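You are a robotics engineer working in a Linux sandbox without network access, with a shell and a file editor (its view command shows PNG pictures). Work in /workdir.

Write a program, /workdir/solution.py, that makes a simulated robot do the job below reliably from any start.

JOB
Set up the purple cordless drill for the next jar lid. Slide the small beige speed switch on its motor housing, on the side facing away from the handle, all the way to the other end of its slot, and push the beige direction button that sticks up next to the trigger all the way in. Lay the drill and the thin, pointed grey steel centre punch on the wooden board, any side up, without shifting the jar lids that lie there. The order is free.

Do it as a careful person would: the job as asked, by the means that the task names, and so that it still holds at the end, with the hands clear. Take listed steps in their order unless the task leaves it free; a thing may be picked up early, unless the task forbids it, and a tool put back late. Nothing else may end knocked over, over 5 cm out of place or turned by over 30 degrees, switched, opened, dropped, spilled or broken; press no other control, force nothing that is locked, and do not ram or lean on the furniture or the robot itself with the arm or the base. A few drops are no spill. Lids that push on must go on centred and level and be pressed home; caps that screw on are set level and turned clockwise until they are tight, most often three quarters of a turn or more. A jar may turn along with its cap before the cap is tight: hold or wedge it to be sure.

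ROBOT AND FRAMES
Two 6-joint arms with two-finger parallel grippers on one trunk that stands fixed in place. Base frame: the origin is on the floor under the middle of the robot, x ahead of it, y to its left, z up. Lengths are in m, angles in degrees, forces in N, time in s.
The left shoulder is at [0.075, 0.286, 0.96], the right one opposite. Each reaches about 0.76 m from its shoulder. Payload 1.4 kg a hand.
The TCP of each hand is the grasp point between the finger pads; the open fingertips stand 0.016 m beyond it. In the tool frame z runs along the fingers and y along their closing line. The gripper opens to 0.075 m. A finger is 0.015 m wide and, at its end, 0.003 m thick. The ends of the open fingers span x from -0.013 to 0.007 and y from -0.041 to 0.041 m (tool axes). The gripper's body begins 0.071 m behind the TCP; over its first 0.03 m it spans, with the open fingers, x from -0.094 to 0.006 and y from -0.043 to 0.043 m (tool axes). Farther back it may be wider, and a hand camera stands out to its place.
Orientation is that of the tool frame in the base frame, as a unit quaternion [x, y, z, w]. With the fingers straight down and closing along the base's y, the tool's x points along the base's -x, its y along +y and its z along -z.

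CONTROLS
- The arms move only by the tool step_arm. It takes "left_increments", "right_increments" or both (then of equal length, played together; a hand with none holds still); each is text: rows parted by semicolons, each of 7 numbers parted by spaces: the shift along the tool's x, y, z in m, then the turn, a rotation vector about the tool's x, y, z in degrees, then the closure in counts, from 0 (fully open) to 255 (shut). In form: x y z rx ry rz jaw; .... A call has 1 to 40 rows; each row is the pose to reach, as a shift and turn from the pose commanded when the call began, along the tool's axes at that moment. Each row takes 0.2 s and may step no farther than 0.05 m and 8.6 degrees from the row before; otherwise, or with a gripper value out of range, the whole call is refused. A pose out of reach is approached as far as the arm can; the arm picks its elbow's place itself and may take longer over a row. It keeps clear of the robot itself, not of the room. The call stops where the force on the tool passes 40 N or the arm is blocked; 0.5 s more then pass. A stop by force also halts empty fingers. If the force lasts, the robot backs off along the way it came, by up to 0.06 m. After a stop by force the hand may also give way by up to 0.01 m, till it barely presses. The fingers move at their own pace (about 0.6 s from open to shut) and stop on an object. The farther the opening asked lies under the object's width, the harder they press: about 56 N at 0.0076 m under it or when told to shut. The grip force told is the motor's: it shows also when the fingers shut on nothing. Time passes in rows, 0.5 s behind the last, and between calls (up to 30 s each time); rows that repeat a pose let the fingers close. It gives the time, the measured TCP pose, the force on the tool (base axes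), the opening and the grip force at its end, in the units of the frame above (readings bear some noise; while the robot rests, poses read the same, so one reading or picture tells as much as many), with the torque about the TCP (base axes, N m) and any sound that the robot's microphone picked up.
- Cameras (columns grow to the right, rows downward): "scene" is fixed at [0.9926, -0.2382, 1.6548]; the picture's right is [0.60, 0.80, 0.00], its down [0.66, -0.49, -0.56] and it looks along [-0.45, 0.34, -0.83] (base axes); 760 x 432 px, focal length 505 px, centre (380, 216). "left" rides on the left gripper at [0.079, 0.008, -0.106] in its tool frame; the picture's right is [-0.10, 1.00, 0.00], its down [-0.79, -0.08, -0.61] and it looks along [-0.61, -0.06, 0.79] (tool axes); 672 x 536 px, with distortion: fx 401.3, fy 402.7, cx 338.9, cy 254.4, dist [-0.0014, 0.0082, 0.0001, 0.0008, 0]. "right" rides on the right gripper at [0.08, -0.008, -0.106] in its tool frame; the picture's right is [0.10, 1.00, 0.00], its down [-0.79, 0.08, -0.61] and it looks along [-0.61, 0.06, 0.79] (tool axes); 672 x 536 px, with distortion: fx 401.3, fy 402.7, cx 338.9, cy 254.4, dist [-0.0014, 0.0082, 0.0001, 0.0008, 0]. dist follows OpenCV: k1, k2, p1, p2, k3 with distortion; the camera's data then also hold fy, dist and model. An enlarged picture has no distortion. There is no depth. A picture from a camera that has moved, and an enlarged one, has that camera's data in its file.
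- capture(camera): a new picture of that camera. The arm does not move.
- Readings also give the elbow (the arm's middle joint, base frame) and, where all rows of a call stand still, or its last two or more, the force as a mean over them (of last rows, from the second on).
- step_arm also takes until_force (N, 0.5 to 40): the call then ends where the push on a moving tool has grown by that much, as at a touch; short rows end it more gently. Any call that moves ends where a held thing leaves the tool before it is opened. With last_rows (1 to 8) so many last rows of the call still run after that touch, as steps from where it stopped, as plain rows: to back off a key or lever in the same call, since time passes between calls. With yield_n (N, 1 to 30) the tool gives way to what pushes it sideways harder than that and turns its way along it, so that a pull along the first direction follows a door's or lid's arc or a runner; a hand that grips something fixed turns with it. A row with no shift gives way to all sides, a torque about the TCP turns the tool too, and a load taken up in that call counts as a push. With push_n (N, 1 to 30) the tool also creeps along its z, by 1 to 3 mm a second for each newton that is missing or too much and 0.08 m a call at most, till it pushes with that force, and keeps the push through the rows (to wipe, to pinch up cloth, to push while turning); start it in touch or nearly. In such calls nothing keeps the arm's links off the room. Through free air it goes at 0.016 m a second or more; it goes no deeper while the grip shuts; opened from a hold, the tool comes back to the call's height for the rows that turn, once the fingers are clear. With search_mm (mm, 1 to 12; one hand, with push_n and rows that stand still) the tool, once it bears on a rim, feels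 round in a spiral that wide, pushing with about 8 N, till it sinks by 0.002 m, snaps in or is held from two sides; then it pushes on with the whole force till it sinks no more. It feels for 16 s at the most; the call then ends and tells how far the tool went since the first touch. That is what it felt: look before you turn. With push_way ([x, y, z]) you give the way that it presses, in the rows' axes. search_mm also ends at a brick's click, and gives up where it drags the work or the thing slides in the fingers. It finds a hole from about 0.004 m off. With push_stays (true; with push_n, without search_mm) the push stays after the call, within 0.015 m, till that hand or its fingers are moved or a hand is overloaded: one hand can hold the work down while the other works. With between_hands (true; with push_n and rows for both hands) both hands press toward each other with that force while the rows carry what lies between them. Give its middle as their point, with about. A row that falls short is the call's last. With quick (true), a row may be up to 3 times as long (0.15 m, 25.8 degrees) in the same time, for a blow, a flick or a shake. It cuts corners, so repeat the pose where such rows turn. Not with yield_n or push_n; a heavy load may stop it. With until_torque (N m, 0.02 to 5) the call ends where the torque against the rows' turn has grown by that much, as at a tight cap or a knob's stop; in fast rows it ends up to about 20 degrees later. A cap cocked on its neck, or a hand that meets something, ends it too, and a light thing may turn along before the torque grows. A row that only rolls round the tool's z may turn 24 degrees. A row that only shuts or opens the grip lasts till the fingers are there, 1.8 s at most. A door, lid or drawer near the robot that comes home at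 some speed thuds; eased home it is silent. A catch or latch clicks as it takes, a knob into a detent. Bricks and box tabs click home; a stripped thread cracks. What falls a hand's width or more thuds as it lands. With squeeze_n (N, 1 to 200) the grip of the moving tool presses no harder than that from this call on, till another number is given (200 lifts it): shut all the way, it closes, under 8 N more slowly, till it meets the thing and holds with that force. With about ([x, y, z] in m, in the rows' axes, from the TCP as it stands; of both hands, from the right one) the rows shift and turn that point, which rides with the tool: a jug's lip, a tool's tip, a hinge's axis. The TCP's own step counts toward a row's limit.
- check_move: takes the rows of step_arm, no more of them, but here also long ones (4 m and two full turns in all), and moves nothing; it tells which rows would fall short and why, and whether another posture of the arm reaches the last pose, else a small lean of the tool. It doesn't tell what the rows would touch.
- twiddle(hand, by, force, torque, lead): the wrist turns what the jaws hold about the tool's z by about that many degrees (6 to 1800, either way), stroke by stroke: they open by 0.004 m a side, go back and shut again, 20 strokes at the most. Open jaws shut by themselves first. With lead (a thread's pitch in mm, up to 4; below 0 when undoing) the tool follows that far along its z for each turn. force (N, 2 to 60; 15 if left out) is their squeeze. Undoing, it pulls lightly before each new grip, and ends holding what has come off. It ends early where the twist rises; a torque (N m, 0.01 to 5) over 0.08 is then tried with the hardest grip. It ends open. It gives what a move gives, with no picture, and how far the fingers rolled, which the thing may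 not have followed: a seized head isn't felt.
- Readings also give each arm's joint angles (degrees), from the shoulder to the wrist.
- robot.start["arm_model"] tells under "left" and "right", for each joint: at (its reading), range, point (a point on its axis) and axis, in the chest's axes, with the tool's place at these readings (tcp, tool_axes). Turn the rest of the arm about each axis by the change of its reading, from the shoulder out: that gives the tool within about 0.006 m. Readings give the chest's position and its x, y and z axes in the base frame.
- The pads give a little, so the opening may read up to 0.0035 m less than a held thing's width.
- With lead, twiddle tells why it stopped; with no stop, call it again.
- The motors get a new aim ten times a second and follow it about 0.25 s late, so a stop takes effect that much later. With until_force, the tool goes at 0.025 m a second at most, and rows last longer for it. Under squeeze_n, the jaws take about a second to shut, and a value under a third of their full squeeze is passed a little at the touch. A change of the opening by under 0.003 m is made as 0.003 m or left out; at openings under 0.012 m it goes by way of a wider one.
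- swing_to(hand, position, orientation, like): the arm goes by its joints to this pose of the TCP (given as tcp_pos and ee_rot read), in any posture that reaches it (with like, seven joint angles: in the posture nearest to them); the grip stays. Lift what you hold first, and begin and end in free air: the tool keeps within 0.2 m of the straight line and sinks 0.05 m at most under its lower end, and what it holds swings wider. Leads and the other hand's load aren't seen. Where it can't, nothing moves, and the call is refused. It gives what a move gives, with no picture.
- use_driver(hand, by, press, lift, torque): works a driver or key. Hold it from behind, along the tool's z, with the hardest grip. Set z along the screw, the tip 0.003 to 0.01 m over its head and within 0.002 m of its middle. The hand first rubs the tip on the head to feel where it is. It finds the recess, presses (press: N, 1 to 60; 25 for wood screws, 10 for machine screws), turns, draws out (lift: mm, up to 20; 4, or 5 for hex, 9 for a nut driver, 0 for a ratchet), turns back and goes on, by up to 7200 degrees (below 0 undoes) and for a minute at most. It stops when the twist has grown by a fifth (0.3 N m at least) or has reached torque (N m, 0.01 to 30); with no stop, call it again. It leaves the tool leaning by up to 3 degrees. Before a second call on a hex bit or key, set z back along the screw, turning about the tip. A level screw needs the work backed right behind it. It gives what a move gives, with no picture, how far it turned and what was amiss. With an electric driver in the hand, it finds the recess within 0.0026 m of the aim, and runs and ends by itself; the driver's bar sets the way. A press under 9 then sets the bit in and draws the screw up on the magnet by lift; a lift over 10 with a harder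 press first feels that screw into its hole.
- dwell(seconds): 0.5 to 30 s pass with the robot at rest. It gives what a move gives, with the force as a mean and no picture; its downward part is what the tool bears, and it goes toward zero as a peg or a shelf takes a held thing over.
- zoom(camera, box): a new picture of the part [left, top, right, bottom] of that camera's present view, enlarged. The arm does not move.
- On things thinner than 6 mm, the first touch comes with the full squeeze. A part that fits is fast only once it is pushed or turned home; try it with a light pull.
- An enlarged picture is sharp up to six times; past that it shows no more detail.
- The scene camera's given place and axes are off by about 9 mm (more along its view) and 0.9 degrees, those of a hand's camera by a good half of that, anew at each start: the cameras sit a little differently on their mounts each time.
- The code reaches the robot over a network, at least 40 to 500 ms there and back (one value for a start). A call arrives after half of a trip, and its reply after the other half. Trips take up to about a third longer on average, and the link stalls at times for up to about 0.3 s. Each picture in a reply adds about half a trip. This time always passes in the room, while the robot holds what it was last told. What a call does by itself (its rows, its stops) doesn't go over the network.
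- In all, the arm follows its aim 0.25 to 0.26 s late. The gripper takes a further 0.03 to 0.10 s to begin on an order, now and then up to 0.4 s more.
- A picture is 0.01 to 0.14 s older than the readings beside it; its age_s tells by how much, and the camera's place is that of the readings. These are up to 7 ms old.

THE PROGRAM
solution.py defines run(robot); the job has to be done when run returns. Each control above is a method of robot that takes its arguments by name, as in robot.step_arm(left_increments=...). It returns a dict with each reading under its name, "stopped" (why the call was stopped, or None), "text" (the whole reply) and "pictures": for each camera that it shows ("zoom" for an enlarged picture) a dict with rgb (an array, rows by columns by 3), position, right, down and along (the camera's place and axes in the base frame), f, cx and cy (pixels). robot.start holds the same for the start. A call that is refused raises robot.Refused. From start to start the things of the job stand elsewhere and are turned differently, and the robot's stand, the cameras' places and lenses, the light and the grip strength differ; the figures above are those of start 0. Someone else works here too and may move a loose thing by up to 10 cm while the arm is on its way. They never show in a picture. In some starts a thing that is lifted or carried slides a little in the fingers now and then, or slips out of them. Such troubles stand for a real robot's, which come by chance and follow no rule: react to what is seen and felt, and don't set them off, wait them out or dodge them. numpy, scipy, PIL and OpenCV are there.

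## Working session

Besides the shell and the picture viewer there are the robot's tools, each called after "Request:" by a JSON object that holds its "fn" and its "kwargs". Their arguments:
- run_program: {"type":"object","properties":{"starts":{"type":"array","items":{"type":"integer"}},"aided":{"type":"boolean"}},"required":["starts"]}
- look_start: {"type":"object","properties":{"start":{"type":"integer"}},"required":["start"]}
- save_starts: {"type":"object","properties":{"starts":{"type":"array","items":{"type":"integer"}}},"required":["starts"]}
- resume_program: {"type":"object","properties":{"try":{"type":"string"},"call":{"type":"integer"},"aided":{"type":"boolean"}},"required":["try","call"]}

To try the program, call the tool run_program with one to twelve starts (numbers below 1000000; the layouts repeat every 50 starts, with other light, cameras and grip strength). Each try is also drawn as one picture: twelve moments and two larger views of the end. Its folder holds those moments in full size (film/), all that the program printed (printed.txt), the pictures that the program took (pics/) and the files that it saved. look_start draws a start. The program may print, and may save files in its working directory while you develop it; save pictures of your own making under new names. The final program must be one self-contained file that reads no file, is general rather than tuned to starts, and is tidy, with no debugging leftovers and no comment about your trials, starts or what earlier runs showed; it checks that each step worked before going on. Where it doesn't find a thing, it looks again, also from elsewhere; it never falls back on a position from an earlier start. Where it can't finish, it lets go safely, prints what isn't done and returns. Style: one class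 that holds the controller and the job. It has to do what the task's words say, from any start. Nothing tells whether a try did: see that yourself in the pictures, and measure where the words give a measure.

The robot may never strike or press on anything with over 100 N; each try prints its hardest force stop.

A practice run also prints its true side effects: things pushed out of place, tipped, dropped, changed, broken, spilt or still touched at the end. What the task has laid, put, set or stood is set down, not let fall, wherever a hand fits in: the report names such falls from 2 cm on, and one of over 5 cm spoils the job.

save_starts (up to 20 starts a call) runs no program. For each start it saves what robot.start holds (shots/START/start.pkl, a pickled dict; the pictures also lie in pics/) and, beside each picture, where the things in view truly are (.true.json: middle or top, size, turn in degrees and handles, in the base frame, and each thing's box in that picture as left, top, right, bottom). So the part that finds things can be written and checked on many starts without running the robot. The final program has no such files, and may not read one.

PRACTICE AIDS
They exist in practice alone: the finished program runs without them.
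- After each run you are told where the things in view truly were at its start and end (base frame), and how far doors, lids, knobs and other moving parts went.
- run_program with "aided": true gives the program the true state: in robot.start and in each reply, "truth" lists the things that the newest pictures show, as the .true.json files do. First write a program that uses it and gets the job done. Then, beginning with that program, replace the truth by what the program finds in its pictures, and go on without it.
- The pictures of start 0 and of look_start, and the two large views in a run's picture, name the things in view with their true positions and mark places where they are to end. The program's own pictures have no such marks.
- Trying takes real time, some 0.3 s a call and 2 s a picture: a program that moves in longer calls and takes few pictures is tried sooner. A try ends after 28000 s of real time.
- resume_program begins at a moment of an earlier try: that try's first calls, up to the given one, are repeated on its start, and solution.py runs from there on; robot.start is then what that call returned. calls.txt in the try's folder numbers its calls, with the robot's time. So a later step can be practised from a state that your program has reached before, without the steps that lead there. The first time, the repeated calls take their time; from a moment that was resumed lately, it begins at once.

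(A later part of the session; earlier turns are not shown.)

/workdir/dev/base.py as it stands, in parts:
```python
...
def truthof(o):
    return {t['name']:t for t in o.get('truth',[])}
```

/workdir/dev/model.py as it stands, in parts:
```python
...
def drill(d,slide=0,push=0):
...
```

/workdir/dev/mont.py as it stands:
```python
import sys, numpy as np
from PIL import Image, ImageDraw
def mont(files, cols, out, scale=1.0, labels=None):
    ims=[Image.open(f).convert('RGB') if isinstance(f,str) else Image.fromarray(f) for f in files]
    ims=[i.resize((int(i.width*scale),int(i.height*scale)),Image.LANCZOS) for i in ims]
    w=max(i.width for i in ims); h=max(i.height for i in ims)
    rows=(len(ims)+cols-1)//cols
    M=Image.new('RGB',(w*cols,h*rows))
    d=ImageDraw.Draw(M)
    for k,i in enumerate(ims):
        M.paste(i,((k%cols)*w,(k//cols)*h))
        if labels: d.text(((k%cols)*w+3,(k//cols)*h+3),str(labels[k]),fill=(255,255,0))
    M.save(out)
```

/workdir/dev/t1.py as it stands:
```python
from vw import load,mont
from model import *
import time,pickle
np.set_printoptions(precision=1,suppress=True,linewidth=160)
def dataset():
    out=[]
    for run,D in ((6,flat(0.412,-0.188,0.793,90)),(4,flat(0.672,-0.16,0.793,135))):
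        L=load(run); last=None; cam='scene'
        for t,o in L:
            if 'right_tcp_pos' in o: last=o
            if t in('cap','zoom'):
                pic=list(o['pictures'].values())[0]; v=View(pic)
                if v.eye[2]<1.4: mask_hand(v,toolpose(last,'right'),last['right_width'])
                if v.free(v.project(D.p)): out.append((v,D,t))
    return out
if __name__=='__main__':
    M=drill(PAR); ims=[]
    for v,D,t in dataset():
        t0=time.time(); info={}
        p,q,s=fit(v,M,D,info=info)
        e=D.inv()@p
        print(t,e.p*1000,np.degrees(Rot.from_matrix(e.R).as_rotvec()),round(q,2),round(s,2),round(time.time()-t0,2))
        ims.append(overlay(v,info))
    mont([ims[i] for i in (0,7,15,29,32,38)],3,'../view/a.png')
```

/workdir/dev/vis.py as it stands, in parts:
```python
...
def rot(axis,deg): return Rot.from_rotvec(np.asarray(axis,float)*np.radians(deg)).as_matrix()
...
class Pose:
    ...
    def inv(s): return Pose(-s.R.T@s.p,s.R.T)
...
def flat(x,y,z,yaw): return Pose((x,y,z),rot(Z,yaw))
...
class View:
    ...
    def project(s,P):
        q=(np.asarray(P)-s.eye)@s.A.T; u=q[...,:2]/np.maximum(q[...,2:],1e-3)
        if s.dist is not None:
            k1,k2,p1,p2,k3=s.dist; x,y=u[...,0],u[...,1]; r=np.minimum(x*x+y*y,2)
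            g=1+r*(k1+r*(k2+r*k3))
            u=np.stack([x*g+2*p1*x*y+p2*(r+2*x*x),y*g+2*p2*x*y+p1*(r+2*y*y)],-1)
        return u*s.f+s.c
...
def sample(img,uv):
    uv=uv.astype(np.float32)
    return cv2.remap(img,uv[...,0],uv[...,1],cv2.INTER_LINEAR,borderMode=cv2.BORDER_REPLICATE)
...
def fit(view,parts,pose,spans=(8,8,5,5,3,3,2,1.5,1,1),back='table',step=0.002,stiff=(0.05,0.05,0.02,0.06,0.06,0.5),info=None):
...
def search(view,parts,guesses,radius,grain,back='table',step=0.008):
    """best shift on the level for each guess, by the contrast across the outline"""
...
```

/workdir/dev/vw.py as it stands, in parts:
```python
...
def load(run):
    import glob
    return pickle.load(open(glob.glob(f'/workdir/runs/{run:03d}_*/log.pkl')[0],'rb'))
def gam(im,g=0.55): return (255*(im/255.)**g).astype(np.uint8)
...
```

Request:
{"fn": "run_program", "kwargs": {"starts": [23], "aided": true}}

```text
start 23: the program ran to its end; ended at 150 s after 127 calls; force stops 0; side effects: none; picture: runs/010_start23/film.png
truly, at the start (base frame, m): drill speed switch middle [0.322, -0.174, 0.793], slid to 0.0 (shut 0.0, open 0.009); drill direction switch middle [0.383, -0.182, 0.797], slid to 0.004 (shut -0.004, open 0.004); cordless drill middle [0.412, -0.188, 0.793], turned 90.0 degrees; backing board top [0.734, 0.053, 0.793], turned 179.0 degrees; centre punch middle [0.491, 0.295, 0.765], turned 123.0 degrees; pine backing board middle [0.684, 0.053, 0.776], turned 179.0 degrees; drill chuck middle [0.351, -0.091, 0.793], turned to -0.0 degrees (shut 0.0, open 360.0); drill trigger middle [0.401, -0.165, 0.793], slid to -0.0 (shut 0.0, open 0.007); battery pack middle [0.509, -0.194, 0.793], turned 90.0 degrees; screw band middle [0.526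, -0.007, 0.801], turned -106.0 degrees; pilot-holed jar lid middle [0.526, -0.007, 0.796], turned -106.0 degrees; screw band middle [0.62, 0.095, 0.801], turned -120.0 degrees; drilled jar lid middle [0.62, 0.095, 0.796], turned -120.0 degrees
truly, at the end (base frame, m): drill speed switch middle [0.316, -0.157, 0.793], slid to -0.0 (shut 0.0, open 0.009); drill direction switch middle [0.377, -0.164, 0.797], slid to 0.004 (shut -0.004, open 0.004); cordless drill middle [0.406, -0.17, 0.793], turned 91.0 degrees; backing board top [0.734, 0.053, 0.793], turned 179.0 degrees; centre punch middle [0.491, 0.295, 0.765], turned 123.0 degrees; pine backing board middle [0.684, 0.053, 0.776], turned 179.0 degrees; drill chuck middle [0.344, -0.073, 0.793], turned to -0.0 degrees (shut 0.0, open 360.0); drill trigger middle [0.395, -0.147, 0.793], slid to -0.0 (shut 0.0, open 0.007); battery pack middle [0.503, -0.174, 0.794], turned 91.0 degrees; screw band middle [0.526, -0.007, 0.801], turned -106.0 degrees; pilot-holed jar lid middle [0.526, -0.007, 0.796], turned -106.0 degrees; screw band middle [0.62, 0.095, 0.801], turned -120.0 degrees; drilled jar lid middle [0.62, 0.095, 0.796], turned -120.0 degrees; tall chalkboard sticker middle [0.541, 0.51, 0.761], turned -94.0 degrees; oval chalkboard sticker middle [0.533, 0.569, 0.761], turned -94.0 degrees; clippers handle middle [0.713, -0.3, 0.765], turned to 20.0 degrees (shut 0.0, open 20.0)
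truly, parts that move: drill speed switch slides from 0 (shut) to 9 (open) mm: 0 at the start, 0 to 0 on the way, -0 at the end; drill direction switch slides from -4 (shut) to 4 (open) mm: 4 at the start, 4 to 4 on the way, 4 at the end; drill chuck turns from 0 (shut) to 360 (open) degrees: -0 at the start, -0 to -0 on the way, -0 at the end; drill trigger slides from 0 (shut) to 7 (open) mm: -0 at the start, -0 to -0 on the way, -0 at the end; clippers handle turns from 0 (shut) to 20 (open) degrees: 20 at the start, 20 to 20 on the way, 20 at the end
ill', 90.0, [0.407, -0.192, 0.793], 90, [0.76, 0.827]), ('speed switch', -0.0, [0.317, -0.178, 0.793], None, None), ('direction switch', 0.004, [0.378, -0.186, 0.797], None, None), ('trigger', -0.0, [0.396, -0.169, 0.793], None, None)]
lift t 133.9 right [0.3429, -0.1364, 0.7877] F [1.4, 1.2, -4.5] M [0.0, 0.04, 0.16] w 0.051 55.3 q [27.8, 27.8, 0.0, 115.5, 43.3, 99.3, 113.5] None []
TRUTH [('ss drill', 90.0, [0.407, -0.192, 0.793], 90, [0.76, 0.827]), ('speed switch', -0.0, [0.317, -0.178, 0.793], None, None), ('direction switch', 0.004, [0.378, -0.186, 0.797], None, None), ('trigger', -0.0, [0.396, -0.169, 0.793], None, None)]
drag t 135.8 right [0.3384, -0.1201, 0.7882] F [-1.9, -4.1, -2.8] M [0.21, -0.18, 0.11] w 0.051 55.1 q [30.9, 29.6, 0.0, 112.6, 46.2, 99.6, 116.4] None []
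TRUTH [('ss drill', 90.0, [0.404, -0.178, 0.793], 91, [0.758, 0.829]), ('speed switch', -0.0, [0.314, -0.164, 0.794], None, None), ('direction switch', 0.004, [0.374, -0.172, 0.798], None, None), ('trigger', -0.0, [0.393, -0.155, 0.793], None, None)]
lift t 138.3 right [0.3361, -0.1186, 0.7915] F [-1.2, -3.4, -6.7] M [0.12, -0.17, 0.13] w 0.051 55.1 q [31.1, 29.6, 0.0, 111.7, 48.0, 99.1, 116.3] None []
TRUTH [('ss drill', 90.0, [0.402, -0.176, 0.795], 92, [0.758, 0.832]), ('speed switch', -0.0, [0.311, -0.162, 0.798], None, None), ('direction switch', 0.004, [0.372, -0.17, 0.8], None, None), ('trigger', -0.0, [0.39, -0.153, 0.795], None, None)]
lift t 140.8 right [0.3333, -0.1178, 0.7963] F [1.7, -0.3, -9.2] M [0.12, -0.01, 0.15] w 0.051 55.3 q [31.2, 29.2, 0.0, 111.1, 49.8, 98.6, 116.3] None []
TRUTH [('ss drill', 90.0, [0.399, -0.175, 0.798], 93, [0.76, 0.836]), ('speed switch', -0.0, [0.308, -0.161, 0.802], None, None), ('direction switch', 0.004, [0.369, -0.169, 0.804], None, None), ('trigger', -0.0, [0.387, -0.151, 0.798], None, None)]
lift t 143.3 right [0.3268, -0.1174, 0.8063] F [0.2, -1.1, -11.2] M [0.2, 0.16, 0.16] w 0.051 55.1 q [31.4, 28.1, 0.0, 110.3, 53.0, 97.7, 116.3] None []
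TRUTH [('ss drill', 90.0, [0.392, -0.174, 0.804], 95, [0.762, 0.847]), ('speed switch', 0.0, [0.302, -0.16, 0.812], None, None), ('direction switch', 0.004, [0.363, -0.168, 0.811], None, None), ('trigger', -0.0, [0.381, -0.151, 0.806], None, None)]
TRUTH [('ss drill', 91.0, [0.406, -0.17, 0.793], 90, [0.76, 0.827]), ('speed switch', -0.0, [0.316, -0.157, 0.793], None, None), ('direction switch', 0.004, [0.377, -0.164, 0.797], None, None), ('trigger', -0.0, [0.395, -0.147, 0.793], None, None)]
```

```bash
cd /workdir; cut -c1-230 runs/010*/printed.txt | sed -e 's/ q \[.*\] None \[\]//' | head -120
```

```text
mount right [-3.6972  8.3162 -2.9777] 0.5544554455445545 0.2565778669688461
look 0 right [ 0.418  -0.1876  0.7881] 93.0 change [1.1 5.9 5.1] [ 2.9  3.6 -3.1] q 0.55 0.89 tool in drill [ 35.282  120.9632  61.2737]
look 1 left [ 0.4218 -0.1982  0.7919] 89.8 change [ 1.8 -1.8 -1.1] [-0.3  0.5 -0.2] q 0.62 0.41 tool in drill [ 11.5111 -14.3033  95.6314]
  servo [-2.4  2.1 -1. ] [-0.2  0.9 -0.5] [-7.3, 9.0, 0.9] None 
  servo [ 3.  -2.3  4.5] [-0.  -1.2  0. ] [1.4, -2.1, 0.8] None 
  servo [ 1.3 -0.2  0.4] [-0.1 -0.3 -0. ] [0.7, -2.8, 1.1] None 
look 2 left [ 0.4211 -0.2045  0.7898] 92.5 change [-6.3  0.7 -2.2] [-1.3 -0.4  2.7] q 0.36 0.62 tool in drill [  7.8803 -28.4034  47.607 ]
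  servo [2.3 0.1 4. ] [ 0.1 -0.4  0.5] [4.9, -3.8, 2.4] None 
  servo [-0.7 -0.4 -1.3] [0.2 0.1 0. ] [-3.4, 5.2, 1.5] None 
  servo [ 0.   0.4 -1.5] [0.2 0.1 0. ] [-3.7, 3.6, 1.2] None 
press t 21.4 left [0.4472, -0.2037, 0.8288] F [-1.3, 2.8, 3.6] M [0.06, 0.05, -0.06] w 0.0 41.5
press t 23.4 left [0.4505, -0.2082, 0.8283] F [-0.7, 0.6, 3.1] M [-0.02, -0.03, -0.02] w 0.0 41.4
press t 25.4 left [0.4516, -0.214, 0.8243] F [-0.8, -0.8, 3.8] M [-0.01, -0.01, -0.02] w 0.0 42.4
press t 27.4 left [0.4524, -0.2164, 0.822] F [0.2, -1.2, 3.0] M [-0.1, -0.05, -0.01] w 0.0 41.5
TRUTH [('ss drill', 90.0, [0.412, -0.188, 0.793], 90, [0.76, 0.826]), ('speed switch', 0.0, [0.322, -0.174, 0.793], None, None), ('direction switch', 0.004, [0.383, -0.182, 0.797], None, None), ('trigger', -0.0, [0.401, -0.165, 0.
  servo [-2.   3.1 34.9] [-1.  -1.9  2.7] [-1.0, 0.4, 2.2] None REACH
  servo [-2.1  3.1 34.9] [-1.  -1.9  2.7] [-1.1, 0.9, 2.3] None REACH
  servo [-3.1  2.4 32.4] [-0.8 -1.4  2.5] [-1.1, 0.0, 2.0] None REACH
look 3 right [ 0.4184 -0.1875  0.7883] 92.3 change [ 0.1 -0.4  0.3] [-0.2  0.2 -0.7] q 0.49 0.81 tool in drill [ 34.773  116.9159  32.406 ]
  servo [-11.8   0.6  33.6] [-1.3 -1.2  2.1] [-1.8, 0.4, 1.7] None REACH
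  servo [-11.8   0.6  33.6] [-1.3 -1.2  2.1] [-1.5, 0.1, 0.7] None REACH
  servo [-11.8   0.6  33.6] [-1.3 -1.2  2.1] [-1.1, 0.7, 0.7] None REACH
look 4 right [ 0.4185 -0.1874  0.7887] 92.3 change [-0.  -0.1  0.4] [-0.4 -0.   0. ] q 0.51 0.81 tool in drill [ 34.8519 116.7543  32.7402]
lean t 36.2 right [0.3017, -0.1548, 0.8235] F [-0.8, -0.8, 1.6] M [-0.01, 0.03, 0.0] w 0.0 38.5
slide t 38.1 right [0.3021, -0.1613, 0.8221] F [1.4, 2.9, 0.7] M [-0.04, 0.05, -0.06] w 0.0 39.7
   left [-0.8, -0.4, 5.0]
look 5 right [ 0.4182 -0.1877  0.7899] 92.0 change [-0.3  0.4  1.2] [-1.7  0.1 -0.3] q 0.5 0.78 tool in drill [ 28.1447 115.3883  33.1744]
[('speed ', 0.0, [0.322, -0.174, 0.793]), ('direct', 0.004, [0.383, -0.182, 0.797]), ('ss dri', 90.0, [0.412, -0.188, 0.793]), ('trigge', -0.0, [0.401, -0.165, 0.793])]
slide t 40.7 right [0.3021, -0.1683, 0.8224] F [1.6, 3.4, -0.3] M [-0.03, 0.01, -0.05] w 0.0 39.0
   left [0.3, -0.9, 4.0]
look 6 right [ 0.4177 -0.1873  0.7895] 92.2 change [ 0.4  0.5 -0.4] [-0.  -0.1  0.2] q 0.53 0.74 tool in drill [ 21.1994 115.0258  33.435 ]
[('speed ', 0.0, [0.322, -0.174, 0.793]), ('direct', 0.004, [0.383, -0.182, 0.797]), ('ss dri', 90.0, [0.412, -0.188, 0.793]), ('trigge', -0.0, [0.401, -0.165, 0.793])]
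slide t 43.5 right [0.302, -0.1735, 0.8231] F [1.5, 2.2, -1.3] M [-0.03, -0.01, -0.06] w 0.0 39.3
   left [0.2, -1.1, 4.1]
look 7 right [ 0.4173 -0.187   0.7901] 92.4 change [0.3 0.3 0.7] [-0.9 -0.1  0.2] q 0.53 0.72 tool in drill [ 16.181  114.418   34.7921]
[('speed ', 0.0, [0.322, -0.174, 0.793]), ('direct', 0.004, [0.383, -0.182, 0.797]), ('ss dri', 90.0, [0.412, -0.188, 0.793]), ('trigge', -0.0, [0.401, -0.165, 0.793])]
slide t 46.2 right [0.3023, -0.1796, 0.8232] F [0.2, 2.9, -1.4] M [-0.04, 0.02, -0.03] w 0.0 39.6
   left [0.4, -1.5, 4.7]
look 8 right [ 0.417  -0.1868  0.7899] 92.5 change [ 0.2  0.3 -0.3] [-0.3 -0.   0.1] q 0.53 0.71 tool in drill [ 10.0729 113.8948  35.4187]
[('speed ', 0.0, [0.322, -0.174, 0.793]), ('direct', 0.004, [0.383, -0.182, 0.797]), ('ss dri', 90.0, [0.412, -0.188, 0.793]), ('trigge', -0.0, [0.401, -0.165, 0.793])]
slide t 49.0 right [0.3033, -0.1849, 0.8241] F [1.5, 3.0, -1.0] M [-0.04, 0.04, -0.03] w 0.0 39.0
   left [-0.2, -0.3, 4.2]
look 9 right [ 0.4168 -0.1869  0.7882] 92.6 change [ 0.   0.3 -1.6] [ 0.8 -0.   0. ] q 0.55 0.72 tool in drill [  4.7609 113.3907  35.9173]
[('speed ', 0.0, [0.322, -0.174, 0.793]), ('direct', 0.004, [0.383, -0.182, 0.797]), ('ss dri', 90.0, [0.412, -0.188, 0.793]), ('trigge', -0.0, [0.401, -0.165, 0.793])]
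slide t 51.7 right [0.3037, -0.191, 0.8255] F [1.1, 3.2, -0.1] M [-0.05, 0.05, -0.07] w 0.0 39.3
   left [1.0, -1.1, 4.6]
look 10 right [ 0.4163 -0.1871  0.7864] 92.7 change [ 0.   0.5 -1.9] [1.5 0.  0.1] q 0.55 0.71 tool in drill [ -1.2625 113.7806  35.7838]
[('speed ', 0.0, [0.322, -0.174, 0.793]), ('direct', 0.004, [0.383, -0.182, 0.797]), ('ss dri', 90.0, [0.412, -0.188, 0.793]), ('trigge', -0.0, [0.401, -0.165, 0.793])]
slide t 54.5 right [0.304, -0.1961, 0.8256] F [1.6, 2.0, -1.3] M [-0.03, 0.05, -0.01] w 0.0 38.9
   left [-0.4, -0.6, 4.6]
look 11 right [ 0.416  -0.187   0.7857] 92.7 change [ 0.2  0.2 -0.7] [0.2 0.1 0. ] q 0.57 0.69 tool in drill [ -6.577  113.6001  35.8391]
[('speed ', 0.0, [0.322, -0.174, 0.793]), ('direct', 0.004, [0.383, -0.182, 0.797]), ('ss dri', 90.0, [0.412, -0.188, 0.793]), ('trigge', -0.0, [0.401, -0.165, 0.793])]
slide t 57.2 right [0.3038, -0.2034, 0.8254] F [2.5, 3.2, -0.9] M [-0.06, 0.03, -0.06] w 0.0 39.7
   left [0.0, 0.5, 4.9]
look 12 right [ 0.4152 -0.1869  0.7859] 92.4 change [0.  0.8 0.2] [-0.5 -0.  -0.2] q 0.52 0.65 tool in drill [-14.3282 112.91    36.0339]
[('speed ', 0.0, [0.322, -0.174, 0.793]), ('direct', 0.004, [0.383, -0.182, 0.797]), ('ss dri', 90.0, [0.412, -0.188, 0.793]), ('trigge', -0.0, [0.401, -0.165, 0.793])]
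slide t 60.0 right [0.3037, -0.2092, 0.8246] F [1.7, 2.4, -0.9] M [-0.03, 0.0, 0.0] w 0.0 39.7
   left [-0.3, -0.8, 3.3]
look 13 right [ 0.4152 -0.1873  0.7856] 92.4 change [-0.3  0.1 -0.3] [-0.   0.1 -0.1] q 0.55 0.62 tool in drill [-19.9036 113.1063  35.2071]
[('speed ', 0.0, [0.322, -0.174, 0.793]), ('direct', 0.004, [0.383, -0.182, 0.797]), ('ss dri', 90.0, [0.412, -0.188, 0.793]), ('trigge', -0.0, [0.401, -0.165, 0.793])]
slide t 62.7 right [0.3047, -0.2146, 0.8254] F [1.4, 2.2, 0.2] M [-0.02, 0.01, -0.05] w 0.0 38.8
   left [1.3, -1.0, 4.2]
look 14 right [ 0.4143 -0.1871  0.7853] 92.3 change [ 0.2  0.8 -0.3] [-0.1  0.1 -0. ] q 0.55 0.59 tool in drill [-25.6918 111.4414  36.0212]
[('speed ', 0.0, [0.322, -0.174, 0.793]), ('direct', 0.004, [0.383, -0.182, 0.797]), ('ss dri', 90.0, [0.412, -0.188, 0.793]), ('trigge', -0.0, [0.401, -0.165, 0.793])]
TRUTH [('ss drill', 90.0, [0.412, -0.188, 0.793], 90, [0.76, 0.826]), ('speed switch', 0.0, [0.322, -0.174, 0.793], None, None), ('direction switch', 0.004, [0.383, -0.182, 0.797], None, None), ('trigger', -0.0, [0.401, -0.165, 0.
back t 64.8 right [0.2959, -0.176, 0.823] F [-1.7, -3.0, 0.3] M [0.05, -0.03, 0.07] w 0.0 39.3
back t 66.1 right [0.2749, -0.1726, 0.8803] F [1.4, -2.1, -4.3] M [0.08, -0.06, 0.09] w 0.0 39.2
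TRUTH [('ss drill', 90.0, [0.412, -0.188, 0.793], 90, [0.76, 0.826]), ('speed switch', 0.0, [0.322, -0.174, 0.793], None, None), ('direction switch', 0.004, [0.382, -0.182, 0.797], None, None), ('trigger', -0.0, [0.401, -0.164, 0.
  servo [2.7 2.2 8. ] [-0.3 -1.2  0.2] [-5.5, -1.6, 0.1] None 
  servo [ 0.6 -0.1  0.4] [0.2 0.1 0.1] [-3.2, -0.6, 1.3] None 
look 15 right [ 0.4108 -0.1957  0.7809] 93.9 change [-0.6  7.6  5.4] [ 2.6 -0.9  1.6] q 0.32 0.38 tool in drill [ -0.662  -25.9699  73.7416]
  servo [ 2.4 -0.8  2.9] [-0.2 -0.2 -0.1] [0.8, 2.2, 1.8] None 
  servo [-0.6 -1.2 -1.4] [-0.1  0.3 -0.2] [0.1, -0.2, 2.9] None 
  servo [-1.3 -0.2 -2.5] [-0.   0.2  0.1] [1.2, 0.1, 1.2] None 
look 16 right [ 0.4114 -0.1906  0.787 ] 94.2 change [ 4.7 -0.5  6.4] [0.3 0.  0.3] q 0.45 0.44 tool in drill [-13.764  -23.2633  18.0953]
  servo [ 0.2 -2.   1.4] [-0.   0.1  0.4] [0.3, 0.6, 1.4] None 
  servo [0.6 1.2 0.3] [-0.1 -0.2 -0. ] [-3.1, -1.0, 2.1] None 
  servo [-0.8  1.4 -0.7] [ 0.  -0.3 -0. ] [0.2, 0.4, 0.3] None 
look 17 right [ 0.4121 -0.1893  0.7901] 94.1 change [ 1.1 -0.6  3.2] [-2.  -0.6 -0. ] q 0.55 0.28 tool in drill [ -8.6505 -23.511   -7.6365]
before t 85.2 right [0.4359, -0.1965, 0.782] F [0.7, -0.3, 1.0] M [-0.02, 0.03, 0.0] w 0.075 0.1
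grip t 87.1 right [0.4358, -0.1971, 0.7822] F [-1.2, -0.7, 0.6] M [-0.16, 0.13, 0.06] w 0.0418 55.4
look 18 right [ 0.4126 -0.1881  0.7907] 94.5 change [ 1.1 -0.6  0.7] [-0.8  0.1  0.4] q 0.69 0.13 tool in drill [-10.3833 -22.6256  -8.4358]
[('speed ', 0.0, [0.322, -0.174, 0.793]), ('direct', 0.004, [0.383, -0.181, 0.797]), ('ss dri', 91.0, [0.412, -0.187, 0.793]), ('trigge', -0.0, [0.401, -0.164, 0.793])]
lift t 89.9 right [0.4354, -0.1973, 0.7828] F [0.8, 0.2, -5.9] M [0.12, 0.0, -0.01] w 0.0418 54.9
look 19 right [ 0.4119 -0.1884  0.7912] 94.6 change [-0.   0.3 -0.2] [-0.1 -0.1  0.1] q 0.67 0.13 tool in drill [-10.3852 -22.9264  -8.2522]
(array([-0. ,  0.3, -0.2]), array([-0.1, -0.1,  0.1]))
TRUTH [('ss drill', 90.0, [0.412, -0.187, 0.793], 90, [0.76, 0.826]), ('speed switch', -0.0, [0.321, -0.174, 0.793], None, None), ('direction switch', 0.004, [0.382, -0.181, 0.797], None, None), ('trigger', -0.0, [0.401, -0.164, 0
lift t 93.0 right [0.4235, -0.2007, 0.7865] F [0.8, 1.0, -8.2] M [-0.07, 0.06, -0.07] w 0.0418 54.5
look 20 right [ 0.3998 -0.1918  0.7944] 94.4 change [-0.1  0.9 -2. ] [-3.1  0.8  0.1] q 0.6 0.14 tool in drill [-10.1628 -23.1662  -7.8696]
(array([-0.1,  0.9, -2. ]), array([-3.1,  0.8,  0.1]))
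TRUTH [('ss drill', 90.0, [0.4, -0.19, 0.794], 90, [0.759, 0.83]), ('speed switch', -0.0, [0.31, -0.176, 0.794], None, None), ('direction switch', 0.004, [0.371, -0.183, 0.798], None, None), ('trigger', -0.0, [0.389, -0.166, 0.794
lift t 96.2 right [0.4202, -0.2008, 0.7988] F [0.0, 0.0, -10.0] M [-0.05, 0.05, -0.06] w 0.0418 54.9
look 21 right [ 0.3995 -0.1914  0.7983] 95.7 change [  0.6  -2.8 -10.4] [-1.8  1.3  1.2] q 0.19 0.2 tool in drill [-11.4525 -19.6246   1.05  ]
(array([  0.6,  -2.8, -10.4]), array([-1.8,  1.3,  1.2]))
TRUTH [('ss drill', 90.0, [0.397, -0.189, 0.802], 85, [0.757, 0.847]), ('speed switch', -0.0, [0.307, -0.175, 0.793], None, None), ('direction switch', 0.004, [0.367, -0.183, 0.803], None, None), ('trigger', -0.0, [0.386, -0.166, 
lift t 99.3 right [0.4188, -0.2034, 0.808] F [0.2, -0.3, -12.1] M [-0.21, -0.28, 0.0] w 0.0418 55.2
look 22 right [ 0.3992 -0.1868  0.8178] 93.6 change [ 6.9 -3.2  0.5] [ 0.2 -0.  -0.8] q 0.08 0.21 tool in drill [-17.0417 -19.6591  -8.8794]
(array([ 6.9, -3.2,  0.5]), array([ 0.2, -0. , -0.8]))
TRUTH [('ss drill', 89.0, [0.396, -0.192, 0.808], 82, [0.757, 0.86]), ('direction switch', 0.004, [0.367, -0.186, 0.808], None, None), ('trigger', -0.0, [0.386, -0.169, 0.805], None, None)]
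lower t 102.5 right [0.4242, -0.2019, 0.8075] F [2.5, 0.7, -7.5] M [-0.07, 0.16, -0.01] w 0.0418 54.5
TRUTH [('ss drill', 89.0, [0.402, -0.191, 0.808], 81, [0.755, 0.861]), ('direction switch', 0.004, [0.372, -0.184, 0.807], None, None), ('trigger', -0.0, [0.391, -0.168, 0.804], None, None)]
lower t 105.0 right [0.4251, -0.2015, 0.8059] F [0.9, -0.4, -3.8] M [-0.14, 0.22, 0.02] w 0.0416 54.7
TRUTH [('ss drill', 89.0, [0.402, -0.191, 0.807], 81, [0.755, 0.859]), ('direction switch', 0.004, [0.373, -0.184, 0.806], None, None), ('trigger', -0.0, [0.392, -0.168, 0.803], None, None)]
lower t 107.5 right [0.4299, -0.2017, 0.7929] F [1.4, -0.6, -2.4] M [-0.06, 0.13, 0.06] w 0.0416 54.2
TRUTH [('ss drill', 90.0, [0.407, -0.191, 0.799], 87, [0.757, 0.841]), ('speed switch', -0.0, [0.316, -0.177, 0.794], None, None), ('direction switch', 0.004, [0.377, -0.185, 0.801], None, None), ('trigger', -0.0, [0.396, -0.168, 
lower t 110.0 right [0.431, -0.2017, 0.7854] F [-0.8, -1.5, 1.8] M [0.23, -0.08, 0.09] w 0.0416 54.3
TRUTH [('ss drill', 90.0, [0.408, -0.191, 0.795], 90, [0.759, 0.831]), ('speed switch', -0.0, [0.318, -0.177, 0.794], None, None), ('direction switch', 0.004, [0.378, -0.185, 0.799], None, None), ('trigger', -0.0, [0.397, -0.168, 
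lower t 112.5 right [0.4318, -0.2017, 0.7827] F [-2.1, -2.5, 8.5] M [0.25, -0.12, 0.1] w 0.0416 54.0
TRUTH [('ss drill', 90.0, [0.409, -0.191, 0.794], 91, [0.756, 0.831]), ('speed switch', -0.0, [0.318, -0.177, 0.795], None, None), ('direction switch', 0.004, [0.379, -0.185, 0.798], None, None), ('trigger', -0.0, [0.397, -0.168, 
look 23 right [ 0.4075 -0.1962  0.7914] 93.9 change [ -1. -14. -15.] [-5.2 -1.5  0.5] q 0.36 0.38 tool in drill [ -7.3251 -28.1637  60.9271]
TRUTH [('ss drill', 90.0, [0.408, -0.192, 0.793], 90, [0.759, 0.827]), ('speed switch', -0.0, [0.318, -0.178, 0.793], None, None), ('direction switch', 0.004, [0.379, -0.186, 0.797], None, None), ('trigger', -0.0, [0.397, -0.169, 
  servo [2.2 1.7 3.4] [-0.6  0.2  0. ] [4.8, 1.7, -0.5] None 
  servo [-0.5  0.5  1.9] [-0.2  0.  -0.1] [2.6, 0.6, 0.2] None 
  servo [-1.4 -0.7  0.5] [0.1 0.2 0.2] [0.9, -0.1, 0.5] None 
look 24 right [ 0.4057 -0.189   0.7875] 94.5 change [3.1 1.7 6.1] [ 1.3 -1.2  0.6] q 0.44 0.71 tool in drill [51.167  62.0676 81.6755]
  servo [1.7 0.8 4.1] [-0.4  0.1  0.4] [-2.5, 0.1, 1.5] None 
  servo [0.2 0.1 0.4] [-0.2 -0.  -0. ] [-0.4, 0.7, 1.7] None 
look 25 right [ 0.408  -0.1892  0.7877] 94.4 change [-0.3 -2.3  0.3] [ 0.   0.1 -0.1] q 0.46 0.63 tool in drill [57.2108 62.7869 40.1835]
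  servo [-0.4  1.7 -0.1] [ 0.1  0.  -0.2] [0.4, 0.7, 2.3] None 
  servo [-0.1  0.8 -0.4] [ 0.1  0.  -0.3] [0.7, 1.7, 1.4] None 
```

View /workdir/runs/010_start23/film.png

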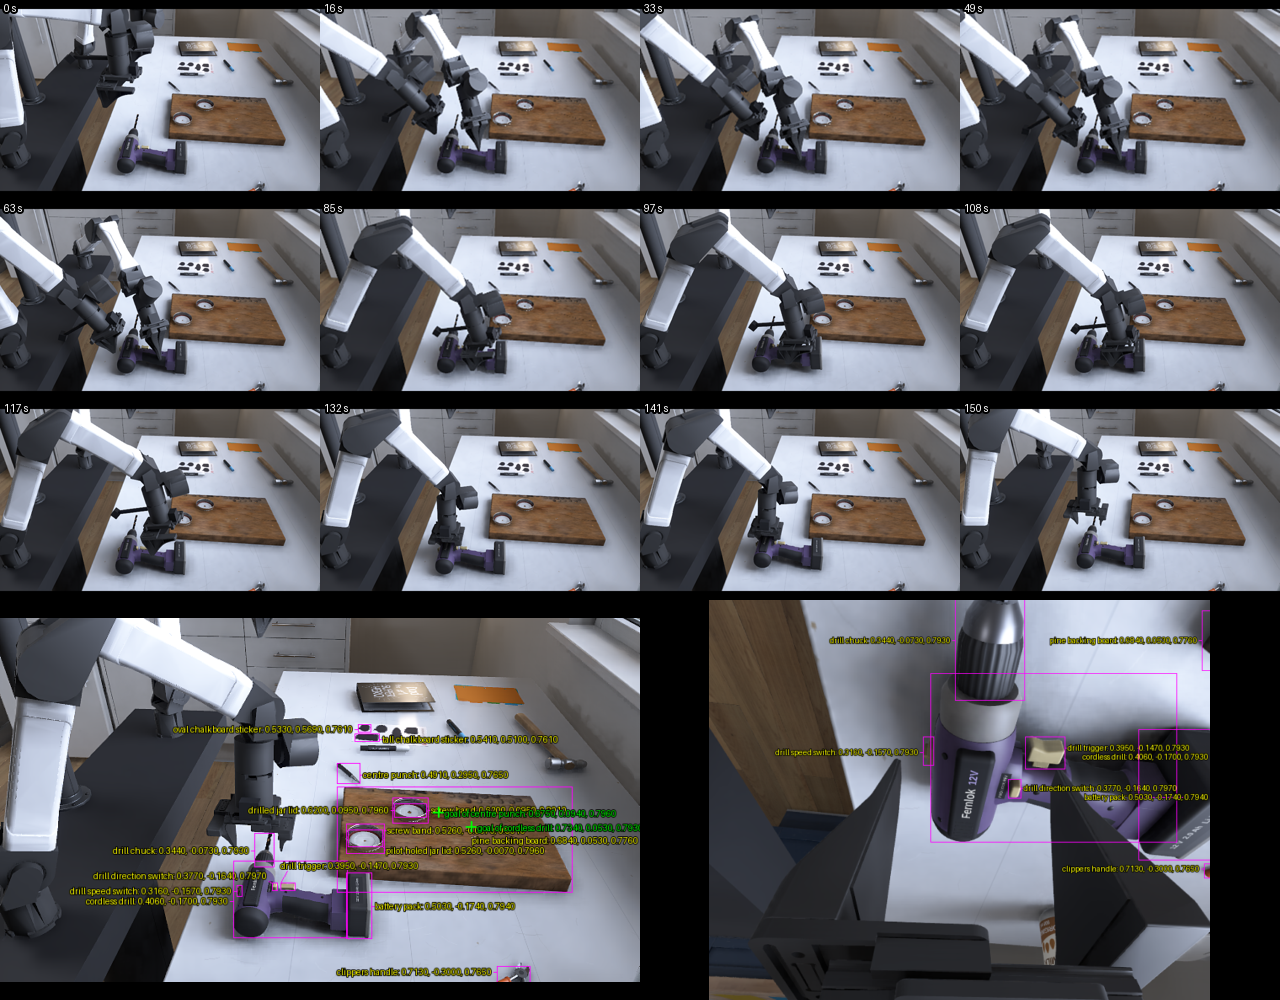

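```bash
cd /workdir/dev
python3 - <<'E'
from vw import *
from model import *
import json
L=load(10)
for t,o in L:
    if 'out of reach' in o.get('text',''): print(o['text'][:420]); print(o['right_tcp_pos'],o['right_ee_rot']); break
pics=[(t,o) for t,o in L if t=='cap']
ims=[gam(list(o['pictures'].values())[0]['rgb']) for t,o in pics]
print(len(ims))
mont([ims[i] for i in (2,3,16,17,19,22)],3,'../view/a.png',0.8)
E
```

```text
t: 28.9
left_tcp_pos: [0.4523, -0.2164, 0.8219]
left_ee_rot: [0.471, 0.756, -0.223, 0.397]
left_force: [-0.3, -0.7, 4.2]
left_moment: [-0.03, -0.07, -0.05]
left_width: 0.0
left_grip_force: 41.7
left_joint angles: [51.3, 59.4, 0.0, 66.5, 0.3, 81.9, -8.4]
left_elbow: [0.215, 0.1071, 1.094]
right_tcp_pos: [0.3028, -0.1541, 0.826]
right_ee_rot: [-0.014, 0.956, -0.008, 0.294]
right_force: [-1.0, 0.4, 2.2]
right_moment: [-
[0.3028, -0.1541, 0.826] [-0.014, 0.956, -0.008, 0.294]
29
```

View /workdir/view/a.png

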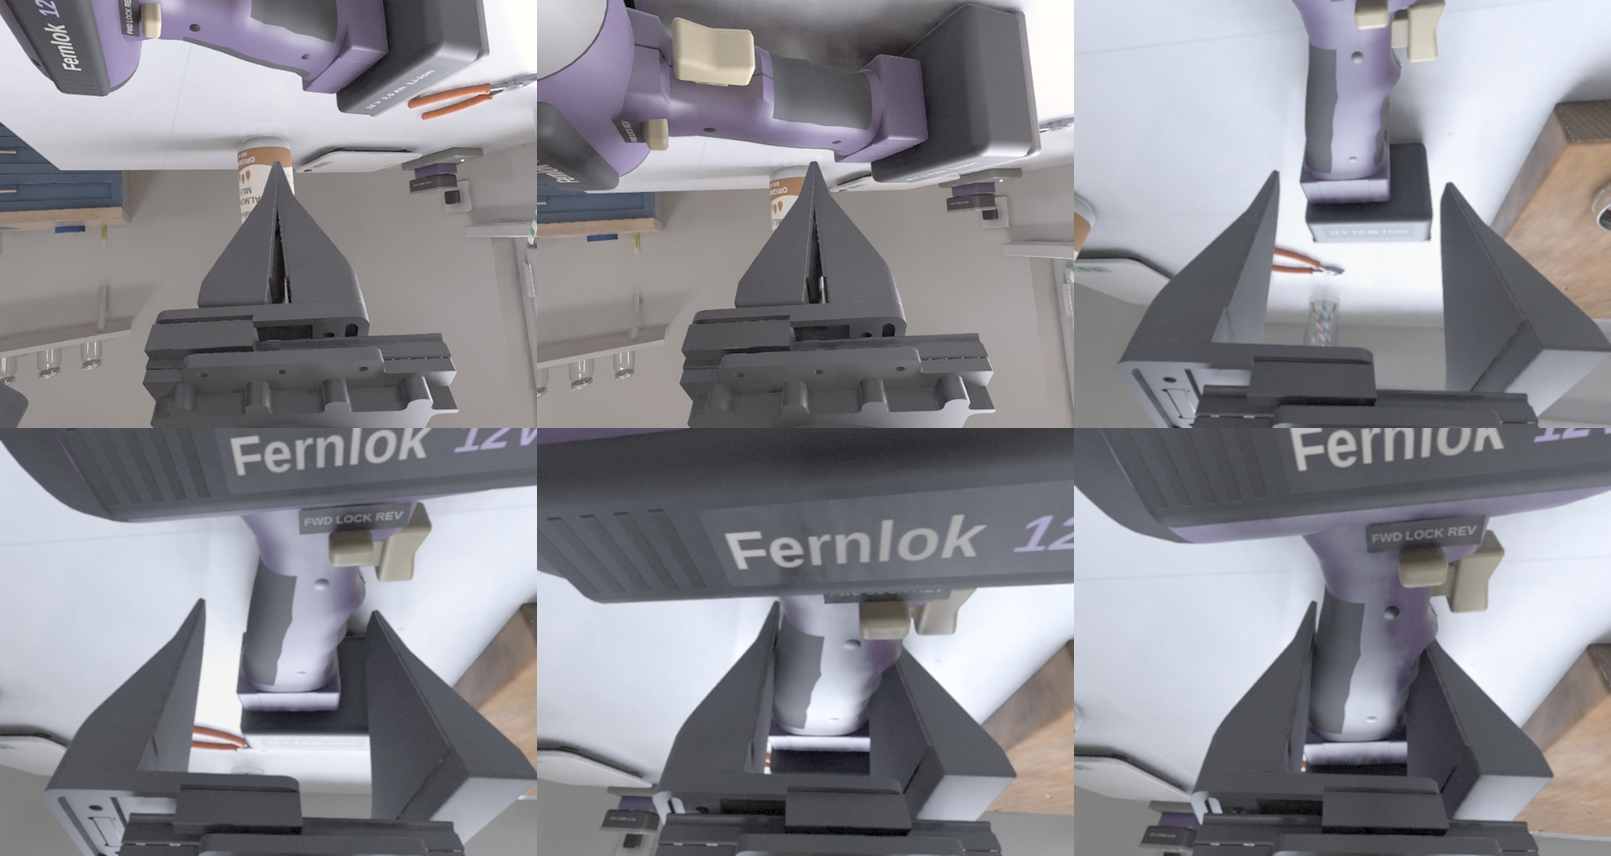

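```bash
cd /workdir/dev; python3 - <<'E'
from vw import *
from model import *
import json
L=load(10)
for t,o in L:
    if 'out of reach' in o.get('text',''): print(o['text'][560:1000]); break
PAR=json.load(open('par.json')); M=drill(PAR)
L=load(6); best=[]
T=truthof(L[0][1]) if 'truth' in L[0][1] else None
D0=flat(0.412,-0.188,0.793,90)
for k,(t,o) in enumerate(L):
    for c,p in o.get('pictures',{}).items():
        if c in('right','left'):
            print(k,t,c,np.round(D0.inv()(np.array(p['position']))*1000))
E
cat t2.py | head -20
```

```text
29, -0.2891, 1.2239]
right hand out of reach, approached as far as the arm can: row 2 (row 2: the arm would meet the other arm; short by 0.01 m and 1.0 degrees)
right joints allow a turn about the tool's z of: [90.0, 0.0]
chest position: [0.0001, 0.0, 0.9599]
chest axes: [[1.0, 0.0, 0.0], [0.0, 1.0, 0.0], [0.0, 0.0, 1.0]]
0 start right [ 29. 194. 299.]
0 start left [311. 179. 299.]
3 cap right [-58. -58. 224.]
6 cap right [-101.  -60.  227.]
9 cap right [-96.  35. 257.]
12 cap right [ 60.  12. 306.]
15 cap right [-109.  179.  263.]
18 cap right [-71. 143. 219.]
21 cap right [-79. 151. 211.]
24 cap right [-112.  117.  288.]
27 cap right [-32. 197. 265.]
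30 cap right [ 36. 162. 233.]
33 cap right [ 41. 201. 256.]
36 cap right [ 35. 136. 196.]
39 cap right [ 32. 185. 185.]
42 cap right [ 12. 191. 249.]
45 cap right [-36.  81. 263.]
48 cap right [140. 167. 152.]
from t1 import *
import json,os
par=dict(PAR)
if os.path.exists('par.json'): par.update(json.load(open('par.json')))
DS=dataset(); M=drill(par); poses=[]
for v,D,t in DS:
    r=search(v,M,[Pose(D.p,rot(Z,a)@D.R) for a in (-5,0,5)],0.03,0.004)
    poses.append(fit(v,M,r[0][1],spans=(5,4,3,2,1.5))[0])
keys=[k for k in par if k not in('ya','pr','br')]
sig={k:3.0 for k in keys}; sig.update(pz=0.2,bz=0.2,ux=0.1,sx=0.1,uy=0.1,by00=0.3,by0=0.005,xr=0.3,tx1=1,xb=2)
PAR['by0']=par['by0']=-121.5
DS=[d for d,p in zip(DS,poses) if np.linalg.norm(p.p-d[1].p)<0.03]; poses=[p for d,p in zip(dataset(),poses) if np.linalg.norm(p.p-d[1].p)<0.03]
for it,span in enumerate([3,3,2.5,2,2,1.5,1.5,1.2,1,1,1,1]):
    M=drill(par); Md=[drill({**par,k:par[k]+0.2}) for k in keys]
    H=np.diag([1/(sig[k]*1e-3)**2 for k in keys]); b=-H@np.array([(par[k]-PAR[k])*1e-3 for k in keys]); qs=[]; back=[]
    for i,(v,D,t) in enumerate(DS):
        info={}; poses[i],q,_=fit(v,M,poses[i],spans=(span,span),info=info); qs.append(q)
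        Nm=info['N']@poses[i].R; Jp=np.zeros((len(Nm),len(keys)))
        for j in range(len(M)):
            m=info['own']==j
```

```bash
cd /workdir/dev; python3 - <<'E'
from vw import *
from model import *
import json
PAR=json.load(open('par.json')); M=drill(PAR)
L=load(6); D0=flat(0.412,-0.188,0.793,90); ims=[]
for k in (3,12):
    p=L[k][1]['pictures']['right']; v=View(p)
    r=search(v,M,[Pose(D0.p,rot(Z,a)@D0.R) for a in (-5,0,5)],0.03,0.004); D,q,_=fit(v,M,r[0][1],spans=(5,4,3,2,1.5,1))
    res=0.00025; xs=np.arange(-0.08,0.09,res); ys=np.arange(0.10,-0.135,-res); gx,gy=np.meshgrid(xs,ys)
    uv=v.project(D(np.stack([gx,gy,0*gx],-1))); im=sample(gam(v.rgb,0.6),uv).copy()
    for x in range(-80,90,10): c=int((x/1000-xs[0])/res); im[:,c]=im[:,c]*0.5+np.array([0,100,0]); cv2.putText(im,str(x),(c+1,12),0,0.4,(255,0,0))
    for y in range(-130,100,10): c=int((ys[0]-y/1000)/res); im[c]=im[c]*0.5+np.array([0,100,0]); cv2.putText(im,str(y),(1,c-1),0,0.4,(255,0,0))
    ims.append(im)
mont(ims,2,'../view/a.png',1)
E
```

```text
(no output)
```

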